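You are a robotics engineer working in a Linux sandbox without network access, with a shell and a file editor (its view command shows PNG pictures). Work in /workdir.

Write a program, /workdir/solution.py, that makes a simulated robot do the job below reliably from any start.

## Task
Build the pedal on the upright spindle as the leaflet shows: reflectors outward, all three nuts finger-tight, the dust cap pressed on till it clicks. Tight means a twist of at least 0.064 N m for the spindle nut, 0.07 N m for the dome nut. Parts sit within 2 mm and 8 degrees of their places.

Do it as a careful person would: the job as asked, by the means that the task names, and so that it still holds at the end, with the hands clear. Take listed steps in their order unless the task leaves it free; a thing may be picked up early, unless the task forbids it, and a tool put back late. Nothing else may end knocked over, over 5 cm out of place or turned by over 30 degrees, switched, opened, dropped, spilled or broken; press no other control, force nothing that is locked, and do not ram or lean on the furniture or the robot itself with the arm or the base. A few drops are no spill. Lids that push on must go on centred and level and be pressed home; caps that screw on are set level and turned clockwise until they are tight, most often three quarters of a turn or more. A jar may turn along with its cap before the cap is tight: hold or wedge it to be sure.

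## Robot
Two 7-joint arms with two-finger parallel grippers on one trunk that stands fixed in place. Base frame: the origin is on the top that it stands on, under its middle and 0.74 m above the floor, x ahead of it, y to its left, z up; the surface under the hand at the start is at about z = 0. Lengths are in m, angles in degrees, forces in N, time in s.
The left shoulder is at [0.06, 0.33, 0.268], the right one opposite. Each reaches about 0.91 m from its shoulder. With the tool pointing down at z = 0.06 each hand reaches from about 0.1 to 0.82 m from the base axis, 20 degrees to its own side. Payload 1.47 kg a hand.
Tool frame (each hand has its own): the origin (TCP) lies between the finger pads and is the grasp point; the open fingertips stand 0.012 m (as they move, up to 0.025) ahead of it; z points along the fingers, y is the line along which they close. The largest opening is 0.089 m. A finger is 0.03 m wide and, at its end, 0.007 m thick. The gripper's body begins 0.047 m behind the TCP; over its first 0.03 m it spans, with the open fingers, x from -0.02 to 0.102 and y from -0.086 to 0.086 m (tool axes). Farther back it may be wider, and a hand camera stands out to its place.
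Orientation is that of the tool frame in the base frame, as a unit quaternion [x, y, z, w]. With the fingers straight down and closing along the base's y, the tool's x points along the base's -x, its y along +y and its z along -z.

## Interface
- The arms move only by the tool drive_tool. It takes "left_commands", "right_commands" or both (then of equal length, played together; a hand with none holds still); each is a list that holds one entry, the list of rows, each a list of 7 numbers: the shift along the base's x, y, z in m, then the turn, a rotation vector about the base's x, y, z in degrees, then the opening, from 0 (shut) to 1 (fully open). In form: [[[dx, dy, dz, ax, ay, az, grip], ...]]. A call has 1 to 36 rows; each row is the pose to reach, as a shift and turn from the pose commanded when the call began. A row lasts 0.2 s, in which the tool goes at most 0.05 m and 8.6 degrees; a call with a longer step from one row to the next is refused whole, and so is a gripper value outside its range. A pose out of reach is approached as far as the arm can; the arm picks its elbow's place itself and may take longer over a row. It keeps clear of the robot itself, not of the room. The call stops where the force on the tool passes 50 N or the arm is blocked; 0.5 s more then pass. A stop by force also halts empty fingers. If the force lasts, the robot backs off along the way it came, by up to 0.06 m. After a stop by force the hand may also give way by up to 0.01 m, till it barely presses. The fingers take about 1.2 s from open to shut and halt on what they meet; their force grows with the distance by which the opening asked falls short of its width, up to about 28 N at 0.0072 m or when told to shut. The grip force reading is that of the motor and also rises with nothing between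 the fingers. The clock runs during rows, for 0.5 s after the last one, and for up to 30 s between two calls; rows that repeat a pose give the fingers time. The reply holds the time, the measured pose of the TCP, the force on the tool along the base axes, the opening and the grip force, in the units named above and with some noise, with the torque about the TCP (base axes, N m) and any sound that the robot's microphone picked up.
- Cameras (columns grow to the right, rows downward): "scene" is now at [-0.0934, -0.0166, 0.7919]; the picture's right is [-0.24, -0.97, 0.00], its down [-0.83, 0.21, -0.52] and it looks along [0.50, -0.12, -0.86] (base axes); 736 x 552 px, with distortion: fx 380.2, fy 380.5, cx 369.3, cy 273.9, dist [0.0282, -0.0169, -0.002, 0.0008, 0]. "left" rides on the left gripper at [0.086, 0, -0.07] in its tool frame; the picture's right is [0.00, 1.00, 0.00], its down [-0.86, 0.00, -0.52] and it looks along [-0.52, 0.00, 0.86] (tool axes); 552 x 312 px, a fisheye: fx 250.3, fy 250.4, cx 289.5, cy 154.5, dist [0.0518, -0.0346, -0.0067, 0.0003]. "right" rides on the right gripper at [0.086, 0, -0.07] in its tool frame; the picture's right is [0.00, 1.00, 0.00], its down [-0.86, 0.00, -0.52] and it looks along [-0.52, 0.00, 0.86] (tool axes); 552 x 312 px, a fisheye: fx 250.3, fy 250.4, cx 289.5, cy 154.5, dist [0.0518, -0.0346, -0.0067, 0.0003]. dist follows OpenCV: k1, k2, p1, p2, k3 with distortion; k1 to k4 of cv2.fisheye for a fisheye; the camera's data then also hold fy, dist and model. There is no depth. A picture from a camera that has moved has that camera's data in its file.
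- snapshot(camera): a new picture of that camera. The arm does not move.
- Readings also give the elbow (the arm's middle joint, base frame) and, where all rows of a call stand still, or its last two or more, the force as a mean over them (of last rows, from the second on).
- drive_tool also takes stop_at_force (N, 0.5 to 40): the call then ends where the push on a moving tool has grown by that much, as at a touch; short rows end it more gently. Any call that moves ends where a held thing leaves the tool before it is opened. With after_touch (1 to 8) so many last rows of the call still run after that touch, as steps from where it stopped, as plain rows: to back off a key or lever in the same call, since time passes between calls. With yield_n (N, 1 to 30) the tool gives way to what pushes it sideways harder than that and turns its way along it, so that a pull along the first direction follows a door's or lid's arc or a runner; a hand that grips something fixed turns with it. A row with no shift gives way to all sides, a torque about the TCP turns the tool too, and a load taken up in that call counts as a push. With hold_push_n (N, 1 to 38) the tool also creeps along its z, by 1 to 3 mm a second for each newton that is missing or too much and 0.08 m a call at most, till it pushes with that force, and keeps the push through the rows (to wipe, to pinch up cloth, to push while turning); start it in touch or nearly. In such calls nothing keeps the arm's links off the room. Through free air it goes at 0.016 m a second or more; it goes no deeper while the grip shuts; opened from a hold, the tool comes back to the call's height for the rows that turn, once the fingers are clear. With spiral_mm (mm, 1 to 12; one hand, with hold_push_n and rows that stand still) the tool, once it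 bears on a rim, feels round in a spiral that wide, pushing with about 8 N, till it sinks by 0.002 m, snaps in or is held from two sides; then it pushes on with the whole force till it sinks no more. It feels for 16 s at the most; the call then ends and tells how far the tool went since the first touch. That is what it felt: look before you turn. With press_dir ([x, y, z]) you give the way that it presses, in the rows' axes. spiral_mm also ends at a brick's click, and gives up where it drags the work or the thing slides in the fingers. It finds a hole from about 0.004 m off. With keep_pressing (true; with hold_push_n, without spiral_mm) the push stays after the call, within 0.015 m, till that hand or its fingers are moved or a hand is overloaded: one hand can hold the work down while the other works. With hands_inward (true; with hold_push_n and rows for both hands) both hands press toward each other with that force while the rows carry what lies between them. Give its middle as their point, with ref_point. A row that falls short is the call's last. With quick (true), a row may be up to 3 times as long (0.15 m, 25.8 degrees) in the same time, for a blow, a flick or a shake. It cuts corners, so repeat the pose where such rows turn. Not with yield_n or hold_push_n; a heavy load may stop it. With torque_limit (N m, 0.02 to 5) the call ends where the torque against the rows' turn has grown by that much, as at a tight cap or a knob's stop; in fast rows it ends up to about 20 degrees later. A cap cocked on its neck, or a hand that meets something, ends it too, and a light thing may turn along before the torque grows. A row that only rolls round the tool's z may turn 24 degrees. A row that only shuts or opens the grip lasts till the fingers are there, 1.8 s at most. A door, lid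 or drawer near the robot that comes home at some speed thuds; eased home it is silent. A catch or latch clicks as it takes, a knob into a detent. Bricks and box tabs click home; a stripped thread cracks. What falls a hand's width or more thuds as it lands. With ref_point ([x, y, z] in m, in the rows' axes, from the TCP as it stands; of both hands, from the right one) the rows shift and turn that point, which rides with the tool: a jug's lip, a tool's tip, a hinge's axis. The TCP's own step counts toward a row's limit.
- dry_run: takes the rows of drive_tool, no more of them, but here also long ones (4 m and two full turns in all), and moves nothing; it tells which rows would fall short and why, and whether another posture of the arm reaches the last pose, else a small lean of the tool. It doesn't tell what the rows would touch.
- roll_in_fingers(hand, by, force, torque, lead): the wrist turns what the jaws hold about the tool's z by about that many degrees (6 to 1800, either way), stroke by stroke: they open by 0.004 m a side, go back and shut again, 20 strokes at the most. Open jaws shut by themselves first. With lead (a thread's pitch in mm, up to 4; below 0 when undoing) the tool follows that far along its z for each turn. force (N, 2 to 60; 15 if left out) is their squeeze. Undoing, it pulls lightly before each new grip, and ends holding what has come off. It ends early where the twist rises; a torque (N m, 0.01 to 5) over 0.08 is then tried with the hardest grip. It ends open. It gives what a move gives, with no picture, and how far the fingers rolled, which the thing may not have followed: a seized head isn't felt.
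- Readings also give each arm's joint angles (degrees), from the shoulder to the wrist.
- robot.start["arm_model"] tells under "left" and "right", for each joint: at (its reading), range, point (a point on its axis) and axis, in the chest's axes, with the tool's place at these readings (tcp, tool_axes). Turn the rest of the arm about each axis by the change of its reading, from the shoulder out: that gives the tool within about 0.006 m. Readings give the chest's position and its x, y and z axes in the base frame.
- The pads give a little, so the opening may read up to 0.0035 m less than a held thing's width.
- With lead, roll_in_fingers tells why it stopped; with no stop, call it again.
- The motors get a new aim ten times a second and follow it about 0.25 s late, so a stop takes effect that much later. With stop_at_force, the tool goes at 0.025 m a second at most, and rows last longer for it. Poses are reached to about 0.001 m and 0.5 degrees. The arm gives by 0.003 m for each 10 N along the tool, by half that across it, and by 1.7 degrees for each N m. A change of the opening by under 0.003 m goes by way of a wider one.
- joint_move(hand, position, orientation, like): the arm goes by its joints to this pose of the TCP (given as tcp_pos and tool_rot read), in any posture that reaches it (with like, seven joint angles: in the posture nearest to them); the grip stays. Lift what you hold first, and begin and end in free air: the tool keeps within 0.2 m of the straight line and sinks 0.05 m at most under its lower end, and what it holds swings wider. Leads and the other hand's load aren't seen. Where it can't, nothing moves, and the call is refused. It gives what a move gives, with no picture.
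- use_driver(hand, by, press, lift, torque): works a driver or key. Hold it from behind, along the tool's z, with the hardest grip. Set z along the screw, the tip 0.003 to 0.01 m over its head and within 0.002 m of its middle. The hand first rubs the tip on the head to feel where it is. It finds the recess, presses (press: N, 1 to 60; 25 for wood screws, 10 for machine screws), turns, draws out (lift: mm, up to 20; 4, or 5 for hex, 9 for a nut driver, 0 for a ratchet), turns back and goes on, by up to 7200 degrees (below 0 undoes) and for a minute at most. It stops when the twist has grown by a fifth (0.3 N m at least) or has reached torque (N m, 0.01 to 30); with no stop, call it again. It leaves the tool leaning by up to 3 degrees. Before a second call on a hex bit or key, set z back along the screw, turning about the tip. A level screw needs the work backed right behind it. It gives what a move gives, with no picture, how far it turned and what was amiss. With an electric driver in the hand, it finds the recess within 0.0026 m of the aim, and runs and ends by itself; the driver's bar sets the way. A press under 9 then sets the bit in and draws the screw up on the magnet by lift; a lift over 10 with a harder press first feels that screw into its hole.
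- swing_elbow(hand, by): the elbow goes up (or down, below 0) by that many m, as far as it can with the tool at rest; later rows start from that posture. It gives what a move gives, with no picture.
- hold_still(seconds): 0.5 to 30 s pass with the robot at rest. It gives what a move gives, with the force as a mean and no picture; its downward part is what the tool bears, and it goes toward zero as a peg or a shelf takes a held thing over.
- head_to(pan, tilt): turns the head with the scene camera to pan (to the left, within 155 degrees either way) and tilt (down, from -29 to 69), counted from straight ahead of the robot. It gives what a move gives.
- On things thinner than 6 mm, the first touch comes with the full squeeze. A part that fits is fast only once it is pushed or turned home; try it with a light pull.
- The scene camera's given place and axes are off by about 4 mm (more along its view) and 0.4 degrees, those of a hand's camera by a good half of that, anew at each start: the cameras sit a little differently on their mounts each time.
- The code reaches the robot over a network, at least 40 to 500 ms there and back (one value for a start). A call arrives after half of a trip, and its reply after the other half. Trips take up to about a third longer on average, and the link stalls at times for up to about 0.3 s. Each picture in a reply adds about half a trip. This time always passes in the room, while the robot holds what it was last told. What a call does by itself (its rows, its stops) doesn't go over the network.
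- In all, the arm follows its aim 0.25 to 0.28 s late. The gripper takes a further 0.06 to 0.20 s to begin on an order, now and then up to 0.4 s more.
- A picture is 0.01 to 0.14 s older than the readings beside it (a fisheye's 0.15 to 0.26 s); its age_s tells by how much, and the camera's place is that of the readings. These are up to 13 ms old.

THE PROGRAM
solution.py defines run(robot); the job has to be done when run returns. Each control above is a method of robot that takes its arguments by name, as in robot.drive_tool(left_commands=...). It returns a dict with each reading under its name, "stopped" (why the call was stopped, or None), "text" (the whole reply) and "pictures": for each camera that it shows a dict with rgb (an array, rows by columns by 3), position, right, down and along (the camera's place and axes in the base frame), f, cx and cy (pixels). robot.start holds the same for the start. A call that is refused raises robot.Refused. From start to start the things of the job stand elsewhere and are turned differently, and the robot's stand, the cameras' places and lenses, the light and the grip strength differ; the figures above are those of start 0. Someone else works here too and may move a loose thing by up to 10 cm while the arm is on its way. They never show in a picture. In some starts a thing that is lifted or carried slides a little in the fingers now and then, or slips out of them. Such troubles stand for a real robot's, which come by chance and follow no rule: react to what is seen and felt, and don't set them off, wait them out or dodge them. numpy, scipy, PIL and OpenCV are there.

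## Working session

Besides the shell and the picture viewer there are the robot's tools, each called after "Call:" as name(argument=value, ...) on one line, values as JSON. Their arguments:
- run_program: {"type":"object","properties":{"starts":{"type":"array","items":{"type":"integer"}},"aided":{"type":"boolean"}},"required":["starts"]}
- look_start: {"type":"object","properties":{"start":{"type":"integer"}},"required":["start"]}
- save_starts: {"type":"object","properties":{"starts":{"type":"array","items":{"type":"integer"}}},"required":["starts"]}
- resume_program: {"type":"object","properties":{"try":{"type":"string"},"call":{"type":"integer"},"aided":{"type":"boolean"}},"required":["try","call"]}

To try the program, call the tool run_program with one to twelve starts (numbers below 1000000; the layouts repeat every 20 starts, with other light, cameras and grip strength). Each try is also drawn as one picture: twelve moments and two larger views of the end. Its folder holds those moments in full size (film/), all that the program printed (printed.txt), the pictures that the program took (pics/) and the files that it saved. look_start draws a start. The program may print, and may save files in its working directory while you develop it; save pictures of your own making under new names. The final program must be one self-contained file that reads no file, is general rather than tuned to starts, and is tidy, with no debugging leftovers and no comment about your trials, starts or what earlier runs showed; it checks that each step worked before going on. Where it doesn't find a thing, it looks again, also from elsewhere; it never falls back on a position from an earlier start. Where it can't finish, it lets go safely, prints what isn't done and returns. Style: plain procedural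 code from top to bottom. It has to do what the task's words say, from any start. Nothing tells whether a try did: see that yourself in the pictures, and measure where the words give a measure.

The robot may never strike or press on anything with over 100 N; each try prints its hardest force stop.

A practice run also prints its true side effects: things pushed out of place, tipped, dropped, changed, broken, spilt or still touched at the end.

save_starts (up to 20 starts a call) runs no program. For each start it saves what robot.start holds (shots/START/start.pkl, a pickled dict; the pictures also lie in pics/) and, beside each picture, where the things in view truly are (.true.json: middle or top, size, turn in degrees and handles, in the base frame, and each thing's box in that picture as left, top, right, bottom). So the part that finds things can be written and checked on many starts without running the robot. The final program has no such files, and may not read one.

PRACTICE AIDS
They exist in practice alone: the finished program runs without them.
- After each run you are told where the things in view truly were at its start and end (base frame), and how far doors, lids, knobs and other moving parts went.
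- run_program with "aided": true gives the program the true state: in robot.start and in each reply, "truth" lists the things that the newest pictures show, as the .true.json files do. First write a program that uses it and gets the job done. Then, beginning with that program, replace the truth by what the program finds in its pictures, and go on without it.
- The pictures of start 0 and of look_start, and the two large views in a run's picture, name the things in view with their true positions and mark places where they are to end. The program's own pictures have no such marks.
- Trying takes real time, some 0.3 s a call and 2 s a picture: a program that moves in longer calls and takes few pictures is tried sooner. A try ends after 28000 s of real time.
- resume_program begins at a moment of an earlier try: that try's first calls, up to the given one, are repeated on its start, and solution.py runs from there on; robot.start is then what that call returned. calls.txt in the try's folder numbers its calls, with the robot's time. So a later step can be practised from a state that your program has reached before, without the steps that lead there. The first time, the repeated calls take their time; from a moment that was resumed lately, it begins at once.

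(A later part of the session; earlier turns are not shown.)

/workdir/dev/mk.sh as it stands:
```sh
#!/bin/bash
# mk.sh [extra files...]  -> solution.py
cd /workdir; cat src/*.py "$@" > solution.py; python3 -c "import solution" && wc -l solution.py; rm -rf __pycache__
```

```bash
cd /workdir && cat src/f_hand.py
```

```text
# ---------------------------------------------------------------- picking up and putting down

FINGER_ROOM, LOOKING_OPENING = 9.0, 32.0


def grips_for(part, holds, heights=None):
    """The grips that the holds allow, raised where the fingertips would meet the ground or the map of heights."""
    ground = part.pose @ inverse(part.rest.pose)
    floor = min(ground[2, 3], BOARD_TOP)
    for way in holds:
        tip = tip_length(way.width)
        for yaw, lean, offset in product(way.yaws, way.leans, way.offsets):
            pose = ground @ turn(z=yaw) @ hand_pose([way.ahead, 0, way.height], 0, lean) @ shift(-offset, 0, way.depth - tip)
            if heights is None:
                short = max(0.0, floor + 0.8 - apply(pose, [(-16, 0, tip), (16, 0, tip)])[:, 2].min())
            else:
                points = apply(pose, hand_points(round(way.width + FINGER_ROOM)))
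                short = max(0.0, np.max(heights[cells(points)] + 0.8 - points[:, 2]))
            if short < way.give:
                yield SimpleNamespace(pose=shift(z=short) @ pose, width=way.width, opening=way.opening, tip=way.tip,
                                      on_ground=short > 0 or way.opening > 0,
                                      point=np.array([offset, 0, tip - way.depth]), then=[],
                                      cost=abs(lean - way.leans[0]) * way.fuss + abs(offset - way.offsets[0]) / 30
                                      + 10 * abs(pose[2, 1]) + short / way.depth + 8 * (way.opening > 0))


def safest(maps, options, opening, least):
    """Of the options, each with a pose, a cost and the poses that follow, the best one that is clear and within reach."""
    ranked = []
    for option in options:
        known, unknown = clearances(maps, apply(option.pose, load_points(opening(option))))
        if known >= least and unknown >= least - 1 and max(map(overfold, [option.pose, *option.then])) < 25:
            cost = option.cost + wrist_cost(option.pose) + sum(map(limit_cost, option.then)) - known - 0.7 * unknown
            ranked.append((cost, len(ranked), option))
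    refused, everything = [], obstacles()
    for _, _, option in sorted(ranked):
        poses = [option.pose, *option.then]
        if len(refused) < 20 and not any(is_alike(pose, other) for pose in poses for other in refused):
            beyond = next((pose for pose in poses if not proven_route(everything, pose)), None)
            if beyond is None:
                return option
            refused.append(beyond)
    return None


def best_grip(part, holds, least, failed, place=None):
    """The safest grip that hasn't failed; given a place, only one with which the part can be brought there."""
    maps = obstacles(without=part)
    options = [grip for grip in grips_for(part, holds, maps[0][0] if least == 1 else None)
               if not any(is_alike(grip.pose, pose) for pose in failed)]
    if place is not None and part.rest is part.kind.rests[0]:
        for grip in options:
            grip.then = [place @ inverse(part.pose) @ grip.pose]
    return safest(maps, options, lambda grip: grip.width + FINGER_ROOM, least)


def roomy_grips(maps, part, pose, holds):
    """The hand's poses for grips that would have ample room if the part lay at the pose."""
    for grip in grips_for(SimpleNamespace(pose=pose, rest=part.rest), holds):
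        if min(clearances(maps, apply(grip.pose, hand_points(round(grip.width + FINGER_ROOM))))) > 2:
            yield grip.pose


def has_holder(part):
    return any(owner is part for *_, owner in room.holders)


def forget(part):
    room.parts = [other for other in room.parts if other is not part]


def level_finds(views, rough):
    """The best fit near a rough find for each way to rest on level ground, the best first."""
    sort, angle = rough.kind, bearing((rough.pose @ inverse(rough.rest.pose))[:3, 0])
    finds = [examine(views, sort, way, middle_of(rough)[:2], angle, 4, range(-18, 19, 9)) for way in sort.rests]
    return sorted(finds, key=lambda seen: -seen.match * (1.1 if seen.rest is sort.rests[0] else 1))


def look_closely(part):
    """Measures how the part rests from near views; returns the views, or None if it isn't there any more.

    A poor fit doesn't count if it lies away from where the part was surely seen.
    """
    if arm.opening < 20:
        go(hover(obstacles(), arm.aim, LOOKING_OPENING))
        set_opening(LOOKING_OPENING)
    middle = middle_of(part)
    top = apply(part.pose, part.kind.shape.corners)[:, 2].max()
    views = []
    for height in (60, 25):
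        views += views_of(np.array([*middle[:2], top - 1]), 3, height)
        best, *others = level_finds(views, part)
        if best.match < 0.4 or all(other.match < 0.8 * best.match for other in others):
            break
    under, known = cells(apply(best.pose, part.kind.shape.corners)), obstacles(without=part)[0]
    on_uneven_ground = known[3][under].max() > known[0][under].min() + 2
    on_holder = best.pose[2, 3] > 15 + best.rest.pose[2, 3] and best.match > SURE
    if not on_holder and (on_uneven_ground or best.match < (0.9 if size_of(part.kind) > 50 else 0.55)):
        for free in examine_freely(views, part.kind, middle[:2], [part]):
            best = max([best, free, level_finds(views, free)[0]], key=lambda seen: seen.match)
    elsewhere = part.match > SURE and np.linalg.norm(middle_of(best) - middle) > 0.5 * size_of(part.kind)
    if best.match < (SURE if elsewhere else 0.55):
        room.mistakes.append(part)
        return None
    if part.kind.shape is DUST_CAP:
        turn_cap_if_reversed(views, best, part.pose)
    part.rest, part.pose, part.match = best.rest, best.pose, best.match
    room.clutter = np.where(widened(heights_of([(part.kind.shape, part.pose)]), 10) > 0, np.float32(0), room.clutter)
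    return views


def pick(part, grip, views):
    """Takes the part and lifts it clear."""
    set_opening(grip.width + FINGER_ROOM)
    travel(hover(obstacles(), grip.pose, arm.opening))
    view = look()
    seen = refit(views + [view], part.kind.shape, part.pose, reaches=(2.5, 1.5, 1.2),
                 lean=2 if part.rest is KINDS["reflector"].rests[0] else 0.01)
    in_sight = nearest_views([view], middle_of(part), 1)
    if in_sight and edge_match(in_sight, part.kind.shape, seen, level_moves(1, 1)).max() < 0.25 * part.kind.usual_match:
        raise Trouble(f"the {part.kind.name} is not where it was")
    goal, part.pose = (seen @ inverse(part.pose) if part.rest.period else shift(*(seen - part.pose)[:3, 3])) @ grip.pose, seen
    go(shift(z=arm.aim[2, 3] - goal[2, 3]) @ goal)
    if feel_down(arm.aim[2, 3] - goal[2, 3] - 2.5, 5, 5):
        rise(40)
        raise Trouble(f"a finger met something beside the {part.kind.name}")
    settle(shift(z=1.5 * grip.on_ground) @ goal, grip.point, 0.6)
    on_ground = grip.on_ground and feel_down(5, 2, 0.5)
    closing = shift(z=0.5 * (on_ground and not grip.opening)) @ arm.aim
    empty = drive([closing] * 4, [arm.opening] + [grip.opening] * 3)
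    if empty or not max(grip.width - 4, grip.opening + 0.8) < gap() < grip.width + 2.5:
        set_opening(grip.width + FINGER_ROOM)
        rise(40)
        raise Trouble(f"the fingers missed the {part.kind.name}")
    drift = inverse(measured()) @ goal
    along, _, down = apply(drift, grip.point) - grip.point
    pitch = turn_between(np.eye(4), drift)[1]
    part.in_hand = shift(along, 0, down) @ about(grip.point, turn(y=pitch)) @ inverse(goal) @ part.pose
    part.grip, part.gap, arm.held = grip, gap(), part
    forget(part)
    rise(12, 4)
    go(hover(obstacles(), arm.aim, gap()))
    see_held(look())


def see_held(view):
    """Measures how the held part sits in the fingers; a large change is put down to a slide along them."""
    part = arm.held
    shape, point = part.kind.shape, part.grip.point

    def fitted(held, spreads):
        pose = fit([view], shape, lambda x, y, z, *spin: view.tool @ shift(x, y, z) @ about(point, turn(*spin)) @ held,
                   spreads, (2.5, 1.5, 1.2))
        return edge_match([view], shape, pose)[0], pose

    match, pose = fitted(part.in_hand, [0.15, 0.15, 0.15, 0.2, 0.3, 0.5])
    pitches = np.arange(-15, 16, 1.5) if height_of(part.kind) > 30 else [0]
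    tilted = [view.tool @ about(point, turn(y=pitch)) @ part.in_hand for pitch in pitches]
    rough = best_match([view], shape, tilted, -np.outer(np.arange(-2, min(22, height_of(part.kind) + 1), 0.5), UP))[1]
    slid_match, slid = fitted(inverse(view.tool) @ rough, [0.5, 0.3, 1, 0.3, 1, 0.5])
    if slid_match > 1.2 * match + 0.05:
        match, pose = slid_match, slid
    if match > 0.15:
        part.in_hand = inverse(view.tool) @ pose
    return match


def let_go():
    arm.held = None
    set_opening(gap() + FINGER_ROOM)


def free_spots(maps):
    """Spots of bare table with much room round them, well within reach and away from the spindle."""
    room_round = ndimage.distance_transform_edt(np.maximum(maps[0][0], maps[1][0]) < 1) * MAP_STEP
    spots = plane(MAP_LOW, MAP_HIGH, MAP_STEP, 0)
    reach = np.linalg.norm(spots - arm.base, axis=-1)
    fair = ((reach > 190) & (reach < 520) & (spots[..., 0] > 130) & (spots[..., 0] < 480) & (spots[..., 1] > -560)
            & (spots[..., 1] < 90) & (np.linalg.norm(spots - room.stand[:3, 3], axis=-1) > 100))
    return [(size, spots[tuple(cell)]) for size, cell, _ in peaks([np.minimum(room_round, 90) * fair], 15, 12, 14)]


def free_ledges():
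    """Like free_spots, the tops of the empty reflector holders, where the fingers can reach down beside a flat part.

    They are measured anew, since their board may have slid.
    """
    holders = [(shape, pose) for shape, pose, _ in room.holders if shape is HOLDERS["reflector"]
               and not is_taken(pose[:3, 3] + LEDGE_TOP * UP, room.parts)]
    if holders:
        views = views_of(np.mean([pose[:3, 3] for _, pose in holders], 0) + LEDGE_TOP * UP, 3, 70)
        match, moved = best_match(views, joined(holders), [np.eye(4)], level_moves(24, 1.5))
        for shape, pose in holders if match > 0.12 else ():
            pose[:] = refit(views, shape, best_match(views, shape, [moved @ pose], level_moves(4, 1))[1])
    return [(0, pose[:3, 3] + LEDGE_TOP * UP) for _, pose in holders]


def put_down(tip=0.0):
    """Sets the held part on a free spot as it lay, or stood up by changing the hand's lean by tip.

    Where it can, it chooses a spot and turn at which the part can be gripped properly.
    """
    part = arm.held
    ledges = free_ledges() if part.rest.holder == LEDGE_TOP else []
    maps, middle = obstacles(), apply(part.in_hand, part.kind.shape.corners.mean(0))
    options = []
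    for (size, spot), yaw in product(free_spots(maps) + ledges, range(0, 360, 30)):
        pose = turn(z=yaw) @ part.rest.pose @ inverse(part.in_hand) @ turn(y=tip)
        lowest = apply(pose, load_points(gap()))[:, 2].min()
        pose = shift(*(spot - apply(pose, middle))[:2], spot[2] + 4 - lowest) @ pose
        resting = shift(z=-4) @ pose @ part.in_hand
        then = [] if tip else list(islice(roomy_grips(maps, part, resting, part.rest.holds), 1))
        overhang = np.mean(maps[0][0][cells(apply(resting, [(0, -9, 30), (0, 9, 30)]))] < spot[2])
        if then or not spot[2]:
            options.append(SimpleNamespace(pose=pose, ground=spot[2], then=then, cost=5 * overhang - size / 20))
    place = (safest(maps, [option for option in options if option.then], lambda option: gap() + FINGER_ROOM, 2)
             or safest(maps, [option for option in options if not option.then], lambda option: gap() + FINGER_ROOM, 1))
    if place is None:
        raise Trouble("there is no free spot on the table")
    travel(hover(maps, place.pose, gap()))
    see_held(look())
    lowest = apply(arm.aim, load_points(gap()))[:, 2].min()
    if not feel_down(lowest - place.ground - 4, 4, 3):
        feel_down(4.3 if place.ground else 10, 2.5, 0.6)
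    part.pose = measured() @ part.in_hand
    let_go()
    room.parts.append(part)
    go(hover(obstacles(), arm.aim, arm.opening), 15)
    if tip and part.rest.pose is CAP_UPSIDE_DOWN:
        part.rest = part.kind.rests[1]
        part.pose = shift(*middle_of(part)[:2]) @ turn(z=bearing(part.pose[:3, 2])) @ part.rest.pose
    elif tip:
        part.rest, part.pose = part.kind.rests[0], shift(*part.pose[:2, 3]) @ turn(z=bearing(part.pose[:3, 1]) - 90)


def touches_on(maps, part):
    """The clear poses in which the shut fingertips rest on a part, each with a cost."""
    ground, tops = part.pose @ inverse(part.rest.pose), widened(heights_of([(part.kind.shape, part.pose)]), 4)
    length = part.rest.footprint[0]
    for ahead, yaw, lean in product((0, -0.35, 0.35) if length > 50 else (0,), range(0, 360, 20), (0, 20, 40, 60)):
        spot = apply(ground, [ahead * length, 0, part.rest.height])
        pose = hand_pose([*spot[:2], tops[cells(spot)] + 1], yaw, lean) @ shift(15 * (lean > 0), 0, -tip_length(0))
        if min(clearances(maps, apply(pose, hand_points(0)))):
            yield lean / 12 + 3 * abs(ahead), pose


def drag(part):
    """Presses the shut fingertips on a part that can't be gripped, and draws it toward where it can."""
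    maps = obstacles(without=part)
    outline = apply(part.rest.pose, part.kind.shape.edges[:, 0])
    underside = apply(part.pose @ inverse(part.rest.pose), outline * [0.55, 0.55, 0] + 2 * UP)
    touches, options = list(touches_on(maps, part)), []
    for angle, length in product(ALL_ROUND, (20, 45, 80)):
        moves = [shift(*heading(angle) * reach) for reach in range(length, 0, -5)]
        way = np.vstack([apply(move, underside) for move in moves])
        blocked = np.mean(way[:, 2] < maps[0][0][cells(way)])
        if blocked < 0.2:
            grips = roomy_grips(maps, part, moves[0] @ part.pose, part.rest.spare_holds + part.rest.holds)
            cost = (length / 30 if next(grips, None) is not None else 12 - length / 30) + 8 * (blocked > 0) + 60 * blocked
            for effort, pose in touches:
                least = min(min(clearances(maps, apply(move @ pose, hand_points(0)))) for move in moves[::4])
                options += [SimpleNamespace(pose=pose, then=[moves[0] @ pose], move=moves[0],
                                            cost=cost + effort - least)] * (least > 0)
    best = safest(maps, options, lambda option: 0, 1)
    if best is None:
        forget(part)
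        raise Trouble(f"the hand can't get at the {part.kind.name}")
    set_opening(0)
    travel(hover(obstacles(), best.pose, 0))
    feel_down(arm.aim[2, 3] - best.pose[2, 3] + np.ptp(outline[:, 2]) + 5, 3, 1.5)
    start = measured()
    drive([arm.aim] * 3 + between(arm.aim, best.move @ arm.aim, 3), hold_push_n=3, press_dir=[0, 0, -1])
    part.pose = shift(*(measured() - start)[:2, 3]) @ part.pose
    ease_off(max(10.0, lift_needed(obstacles(), arm.aim, 0)))
    set_opening(FULL_OPENING)


def choose_grip(part, wanted, failed, offset, place):
    """A grip or None, and whether it is one for fitting the part; the others stand it up or move it to a free spot."""
    holds = [way for way in part.rest.holds if wanted or way.tip]
    if offset and part.rest is part.kind.rests[0]:
        holds = [SimpleNamespace(**{**vars(way), "offsets": (offset,)}) for way in holds]
    for least in (2, 1):
        grip = best_grip(part, holds, least, failed, place)
        if grip:
            return grip, not grip.tip
        grip = best_grip(part, part.rest.spare_holds, least, failed)
        if grip:
            return grip, False
    return None, False


def confirm(part):
    """Looks closely at a part, and for it again if it has gone; returns it and the near views."""
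    for _ in range(4):
        views = look_closely(part)
        if views:
            return part, views
        forget(part)
        part = search(part.kind, middle_of(part))
    raise Missing(f"no {part.kind.name} was found")


def handle(part, wanted, offset=0, place=None):
    """Brings a part into the hand, ready for fitting, if it is wanted, or else onto a free spot."""
    failed = []
    for _ in range(10):
        part, views = confirm(part)
        if not wanted and not is_in_the_way(part):
            return part
        grip, ready = choose_grip(part, wanted, failed, offset, place)
        if grip is None:
            drag(part)
            continue
        try:
            pick(part, grip, views)
        except Dropped:
            raise
        except Trouble as why:
            print(f"Trying again: {why}.")
            failed.append(grip.pose)
            continue
        if ready:
            return part
        put_down(grip.tip)
        failed = []
    forget(part)
    raise Trouble(f"the {part.kind.name} could not be picked up")


def fetch(sort, offset=0, place=None):
    part = max((part for part in room.parts if part.kind is sort), default=None,
               key=lambda part: min(part.match, SURE) + 0.3 * has_holder(part))
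    return handle(part or search(sort, None), True, offset, place)


def free_hand():
    """After a trouble: lifts the hand clear, and sets down what it holds."""
    try:
        if arm.held is None:
            let_go()
        go(hover(obstacles(), arm.aim, gap()), 5, stop_at_force=15)
        if arm.held:
            put_down()
    except Trouble:
        let_go()
        ease_off(max(5.0, lift_needed(obstacles(), arm.aim, arm.opening)))


def persist(action, *arguments):
    """The action's result; it is begun anew if it runs into trouble."""
    for _ in range(2):
        try:
            return action(*arguments)
        except Trouble as why:
            print(f"Trying again: {why}.")
            free_hand()
    return action(*arguments)


def is_in_the_way(part):
    """Whether the part lies where the pedal or the hand at work on it would meet it or shut it in."""
    corners = apply(part.pose, part.kind.shape.corners) - room.stand[:3, 3]
    reach = 40 if part.kind.shape is BARREL else 62 if corners[:, 2].max() > 30 else 52
    return np.hypot(corners[:, 0], corners[:, 1]).min() < reach and not has_holder(part)


def clear_round_spindle():
    for part in list(filter(is_in_the_way, room.parts)):
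        handle(part, False)
```

```bash
cd /workdir && cat src/e_room.py
```

```text
# ---------------------------------------------------------------- what is in the way

MAP_LOW, MAP_HIGH = np.array([-100, -900]), np.array([800, 500])
MAP_SIZE = ((MAP_HIGH - MAP_LOW) / MAP_STEP).astype(int)
MARGINS = (0, 2, 4, 6, 10, 14)


def cells(points):
    """The height maps' cells under the points, as an index."""
    return tuple(np.round((points[..., :2] - MAP_LOW) / MAP_STEP).astype(int).clip(0, MAP_SIZE - 1).T)


def widened(heights, margin):
    size = 2 * int(margin / MAP_STEP) + 1
    return cv2.dilate(heights, cv2.getStructuringElement(cv2.MORPH_ELLIPSE, (size, size)))


def known_things(without=None):
    return ([(STAND, room.stand)] + [(LEAFLET, pose) for pose in room.leaflets] + built_things()
            + [(shape, pose) for shape, pose, owner in room.holders if owner is not without]
            + [(part.kind.shape, part.pose) for part in room.parts if part is not without])


def heights_of(things):
    """A map of how high the things stand over each cell."""
    heights = np.zeros(MAP_SIZE, np.float32)
    for shape, pose in things:
        rows, columns = cells(apply(pose, shape.corners))
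        low, high = np.array([rows.min(), columns.min()]).clip(1) - 1, np.minimum([rows.max() + 2, columns.max() + 2], MAP_SIZE)
        spots = plane(MAP_LOW + low * MAP_STEP, MAP_LOW + high * MAP_STEP, MAP_STEP, 0)
        window = heights[low[0]:high[0], low[1]:high[1]]
        for planes in solids_at(shape, pose):
            slope = np.where(np.abs(planes[:, 2]) < 1e-6, 1e-6, planes[:, 2])
            crossing = -(spots @ planes[:, :3].T + planes[:, 3] - np.hypot(planes[:, 0], planes[:, 1])) / slope
            top, bottom = crossing[..., slope > 0].min(-1), crossing[..., slope < 0].max(-1)
            np.maximum(window, np.where(top >= bottom, top, 0), out=window)
    return heights


def map_boards(views):
    """The boards are of a warmer wood than the table. Other kits' are thicker, and the wide ones hold tall, thin things."""
    colour, _ = colour_map(views, MAP_LOW, MAP_HIGH, BOARD_TOP - 1)
    warm = cv2.morphologyEx(np.uint8(colour[..., 1] > 0.12), cv2.MORPH_OPEN, np.ones((7, 7), np.uint8))
    heights = np.zeros(MAP_SIZE, np.float32)
    for outline in cv2.findContours(warm, cv2.RETR_EXTERNAL, cv2.CHAIN_APPROX_SIMPLE)[0]:
        board = cv2.fillConvexPoly(np.zeros_like(warm), cv2.convexHull(outline), 1)
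        inside = cv2.distanceTransform(board, cv2.DIST_L2, 3) * MAP_STEP
        if any(board[cells(pose[:3, 3])] for _, pose, _ in room.holders):
            np.maximum(heights, BOARD_TOP * board, out=heights)
        elif inside.max() > 15:
            np.maximum(heights, np.minimum(25 * board + 4 * inside * (inside.max() > 62), 130), out=heights)
    return heights


def map_clutter(views):
    """How high unknown things may stand: up to where no view sees the wood through them, with little overhang."""
    evidence = []
    for view in views:
        known = np.zeros(view.open_sight.shape, np.uint8)
        for shape, pose in known_things():
            pixels = project(view, apply(pose, shape.edges[:, 0]))
            if sample(view.open_sight, pixels).any():
                cv2.fillConvexPoly(known, cv2.convexHull(np.round(pixels).astype(np.int32)), 1)
        telling = view.open_sight * (1 - cv2.dilate(known, np.ones((5, 5), np.uint8)))
        evidence.append(np.stack([telling, telling * ~is_wood(view.colour)], -1))
    spots = np.float32(plane(MAP_LOW, MAP_HIGH, 2 * MAP_STEP, 0))
    heights = np.zeros(spots.shape[:2], np.float32)
    maybe = footing = np.ones(heights.shape, bool)
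    for z in range(4, 200, 8):
        points = spots[maybe] + np.float32(UP * z)
        telling, against = sum(sample(image, project(view, points)) for view, image in zip(views, evidence)).T
        heights[maybe] = np.where((telling > 1.5) & (against > 0.85 * telling), z + 6, heights[maybe])
        if z == 28:
            footing = widened(heights, 8) > 0
        if z >= 28:
            maybe = footing & (widened(heights, 4) > z - 30)
    return np.kron(heights, np.ones((2, 2), np.float32))


def load_points(opening):
    """Points all over the hand and what it holds, in the tool frame."""
    points = hand_points(round(opening))
    if arm.held:
        points = np.vstack([points, apply(arm.held.in_hand, arm.held.kind.shape.edges[:, 0])])
    return points


def obstacles(without=None):
    """Height maps of the known and of the unknown things, widened by each of the margins."""
    known = np.maximum(room.boards, heights_of(known_things(without)))
    return [[widened(heights, margin) for margin in MARGINS] for heights in (known, room.clutter)]


def clearances(maps, points):
    """By how many of the margins the points clear the known and the unknown things; 0 where they meet them."""
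    under = cells(points)
    return [sum(bool(np.all(points[:, 2] > heights[under] + 0.4)) for heights in stack) for stack in maps]


def lift_needed(maps, pose, opening):
    points = apply(pose, load_points(opening))
    under = cells(points)
    lift = max(0.0, np.max(np.maximum(maps[0][-1][under], maps[1][-1][under]) + (20 if arm.held else 12) - points[:, 2]))
    while overfold(shift(z=lift) @ pose) > 12:
        lift += 3
    return lift


def hover(maps, pose, opening):
    """The pose, raised till the hand and the elbow are well clear of everything."""
    return shift(z=lift_needed(maps, pose, opening)) @ pose


def route(maps, goal, other_way=False, straighten=False):
    """Up, across at a height that clears everything, and down to the goal; a load rises only as its way asks.

    The hand may straighten for the way across.
    """
    height = (min if arm.held else max)(arm.aim[2, 3], goal[2, 3])
    start, end = (shift(z=height - pose[2, 3]) @ pose for pose in (arm.aim, goal))
    first, last = (hand_pose(pose[:3, 3], hand_yaw(pose)) if straighten else pose for pose in (start, end))
    across = way_across(first, last, other_way)
    across = [start] + (through(start, [first, *across, end]) if straighten else across)
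    needs = [lift_needed(maps, pose, grip_gap()) for pose in across]
    lifts = np.maximum.accumulate(ndimage.maximum_filter1d(needs, 5 if arm.held else 2 * len(needs)))
    return through(arm.aim, [shift(z=lift) @ pose for lift, pose in zip(lifts, across)] + [goal])


def grip_gap():
    return gap() if arm.held else arm.opening


def route_choices(goal):
    """The kinds of route worth trying; there are several near the wrist's limits or where the hand leans far."""
    near_limit = abs(wrist_roll_at(goal)) > 125
    leaning = max(abs(hand_lean(pose)) for pose in (arm.aim, goal)) > 25
    return list(product(range(1 + near_limit), range(1 + leaning)))


def proven_route(maps, goal):
    """A route to the goal that the arm can follow, or None."""
    for choice in route_choices(goal):
        poses = route(maps, goal, *choice)
        some = poses[::-int(np.ceil(len(poses) / MAX_ROWS))][::-1]
        reply = ask("dry_run", right_commands=[rows_for(arm.aim, some, [arm.opening] * len(some))])
        if "right hand would fall short" not in reply:
            return poses
    return None


def follow(poses):
    """Drives along a route, and tidies the posture before the hand sinks; returns why it stopped, or None."""
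    sinks = 1 + max(range(len(poses)), key=lambda k: (round(poses[k][2, 3]), k))
    stop = drive(poses[:sinks])
    if not stop:
        tidy_posture()
    return stop or drive(poses[sinks:])


def travel(goal):
    maps = obstacles()
    doubtful = len(route_choices(goal)) > 1
    stop = follow(doubtful and proven_route(maps, goal) or route(maps, goal))
    if stop == FELL_SHORT:
        tidy_posture()
        stop = follow(proven_route(maps, goal) or route(maps, goal))
    if stop:
        raise Trouble(stop)


def is_alike(pose, other):
    return np.linalg.norm(pose[:3, 3] - other[:3, 3]) < 16 and np.linalg.norm(turn_between(pose, other)) < 10


def limit_cost(pose):
    """Grows near the ends of the wrist's range, and where the arm would have to fold up against its own base."""
    from_base = np.hypot(*(apply(pose, [-22, 0, -150]) - arm.base)[:2])
    return (max(0.0, abs(wrist_roll_at(pose)) - 150) / 6 + max(0.0, 180 - 0.18 * pose[2, 3] - from_base) / 3
            + overfold(pose) / 5)


def wrist_cost(pose):
    """Grows with the wrist's way to the pose, and steeply near the ends of its range."""
    return abs(wrist_roll_at(pose) - arm.reading["right_joint angles"][6]) / 180 + limit_cost(pose)


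# ---------------------------------------------------------------- looking round

SURVEY = [(400, -150, -15), (400, 50, 0), (220, 50, 0), (230, -130, 0), (240, -150, 180), (240, 50, 180), (420, 50, 180),
          (420, -150, 180), (420, -350, 180), (280, -340, 180), (250, -550, 180), (420, -550, 180), (400, -350, 30),
          (400, -550, 10), (230, -550, 0)]
SECOND_SURVEY = [(330, -450, 90), (480, -250, 90), (330, -250, -90), (480, -50, -90), (330, -50, 90), (180, -50, -90),
                 (330, 130, -90), (480, 130, 0), (180, -480, 90), (480, -450, -90)]
SEARCH_LOW, SEARCH_HIGH = np.array([-30, -700]), np.array([600, 220])
KIT_REACH = 370.0


def views_from_above(places):
    """Views from a height that clears everything on the table."""
    views = []
    for x, y, yaw in places:
        rise(max(0.0, FREE_HEIGHT - arm.aim[2, 3]))
        drive(way_across(arm.aim, hand_pose([x, y, FREE_HEIGHT], yaw)))
        views.append(look())
    return views


def views_round_stand():
    """Near views from all sides, with the hand leaning to and fro."""
    views = []
    first = bearing(room.stand[:3, 3] - arm.base) + 30
    for k in range(6):
        yaw = first + 60 * k
        point = room.stand[:3, 3] + UP * (175, 210)[k % 2] + heading(yaw + 90) * (30, -30, 0)[k % 3]
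        lean = (-12, 18)[k % 2]
        with suppress(Trouble):
            travel(hover(obstacles(), hand_pose(point + heading(yaw) * 1.5 * lean, yaw, lean), arm.opening))
        views.append(look())
    return views


def survey():
    """Finds the stand, calibrates the camera on it, and maps the parts and all else on the table."""
    room.boards = room.clutter = np.zeros(MAP_SIZE, np.float32)
    views = views_from_above(SURVEY)
    learn_table_colour(views)
    room.first_views = list(views)
    room.stand = find_stand(views, SEARCH_LOW, SEARCH_HIGH)
    if room.stand is None:
        views += views_from_above(SECOND_SURVEY)
        room.stand = find_stand(views, SEARCH_LOW, SEARCH_HIGH)
    if room.stand is None:
        raise Missing("the stand with the spindle was not found")
    room.leaflets = find_leaflets(views, np.array([100, -1100]), np.array([800, 700]))
    views += views_round_stand()
    room.pedal = room.stand = calibrate(views, room.stand)
    find_parts(views, SEARCH_LOW, SEARCH_HIGH, KINDS.values())
    room.first_places = [(part.kind, middle_of(part)) for part in room.parts]
    for part in room.parts:
        if part.rest.holder and abs(part.pose[2, 3] - part.rest.holder) < 1:
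            room.holders.append((HOLDERS.get(part.kind.name, PEG), shift(z=-part.pose[2, 3]) @ part.pose, part))
    room.boards, room.clutter = map_boards(views), map_clutter(views)
    for view in room.first_views:
        del view.light, view.grain


def views_of(point, count, height):
    """Views of a point from several sides, with the hand at least that height over it."""
    maps = obstacles()
    hiding = [planes for shape, pose in known_things() if distance_to(solids_at(shape, pose), np.array([point]))[0] > 4
              for planes in solids_at(shape, pose)]
    options = []
    for yaw, (back, lean) in product(range(0, 360, 20), ((0, 0), (35, 0), (-30, 15), (40, -15))):
        pose = hover(maps, hand_pose(point + UP * height - heading(yaw) * back, yaw, lean), grip_gap())
        load = solids_at(arm.held.kind.shape, pose @ arm.held.in_hand) if arm.held else []
        hidden = hidden_by(hiding + load, np.array([point]), apply(pose, [86, 0, -70]))[0]
        options.append(((pose[2, 3] - point[2]) / 50 + 4 * hidden + abs(back) / 70, pose))
    views = []
    for _ in range(count + 14):
        if len(views) == count or not options:
            break
        pose = options.pop(int(np.argmin([cost + wrist_cost(pose) for cost, pose in options])))[1]
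        if proven_route(maps, pose):
            travel(pose)
            views.append(look())
        near = 55 if views and is_alike(views[-1].tool, pose) else 5
        options = [(cost + (abs(wrap(hand_yaw(other) - hand_yaw(pose))) < near) * (5 if near > 5 else 0.5), other)
                   for cost, other in options]
    if not views:
        straighten_up()
        raise Trouble("the hand finds no place to look from")
    return views


def spots_near(point, reach):
    """Marks the spots of the searched area within that reach of the point."""
    return np.linalg.norm(plane(SEARCH_LOW, SEARCH_HIGH, MAP_STEP, point[2]) - point, axis=-1) < reach


def is_still_there(part, views, changed):
    """Whether the views show the part where it was; less is asked where nothing seems to have changed."""
    middle = middle_of(part)
    cell = ((middle[:2] - SEARCH_LOW) / MAP_STEP).astype(int).clip(0, np.array(changed.shape) - 1)
    match = match_of(nearest_views(views, middle, 7), part.kind, part.pose)
    return match > (0.6 if changed[tuple(cell)] else 0.3) * min(part.match, 1)


def take_stock():
    """Finds the loose parts anew after they may have moved, first of all where something has changed or they began."""
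    set_opening(FULL_OPENING)
    views = views_from_above(SURVEY)
    changed = changes_between(views, room.first_views, SEARCH_LOW, SEARCH_HIGH)
    room.parts = [part for part in room.parts if is_still_there(part, views, changed)]
    first_places = [spots_near(middle, 20) for sort, middle in room.first_places if count_missing(sort)]
    for within in (np.any([changed, *first_places], 0), spots_near(room.stand[:3, 3], KIT_REACH)):
        find_parts(views, SEARCH_LOW, SEARCH_HIGH, KINDS.values(), within)
    clutter, in_pedals_shade = map_clutter(views), widened(heights_of([(STAND, room.stand)]), 50) > 0
    room.clutter = np.where(in_pedals_shade, np.minimum(clutter, room.clutter), clutter)


def search(sort, around):
    """Looks for a missing part near a place, then over the whole table from two sets of places; returns it."""
    before = list(room.parts)
    for attempt in range(around is None, 3):
        if attempt == 0:
            find_parts(views_of(np.array([*around[:2], 10.0]), 5, 190), around[:2] - 150, around[:2] + 150, [sort])
        elif attempt == 1:
            take_stock()
        else:
            find_parts(views_from_above(SECOND_SURVEY), SEARCH_LOW, SEARCH_HIGH, [sort],
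                       spots_near(room.stand[:3, 3], KIT_REACH + 100))
        for part in room.parts:
            if part.kind is sort and not any(part is old for old in before):
                return part
    raise Missing(f"no {sort.name} was found")


def is_on_table(sort, least=0.0):
    """Whether all parts of that sort that aren't built lie on the table, each with at least that match."""
    if count_missing(sort):
        take_stock()
        for part in [part for part in room.parts if part.kind is sort and part.match < SURE]:
            if not look_closely(part):
                forget(part)
    return not count_missing(sort) and all(part.match >= least for part in room.parts if part.kind is sort)
```

```bash
cd /workdir && export OMP_NUM_THREADS=1 OPENBLAS_NUM_THREADS=1 && dev/mk.sh dev/log.py && timeout 100 python3 dev/mock.py | tail -4; dev/mk.sh && python3 -m pyflakes solution.py 2>&1 | head; grep -n "DEV\|pickle\|open(" solution.py | head; cp -r src bak/src_048; cp solution.py bak/solution_048.py
```

```text
2561 solution.py
1455 Trying again: the pedal doesn't stay square to the stand.
1458 Not done: dust cap, because the dust cap could not be fitted.
1461 END real 14 cpu 14 elbow 0.40
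1461 calls 1461
2455 solution.py
python3.13: No module named pyflakes
```

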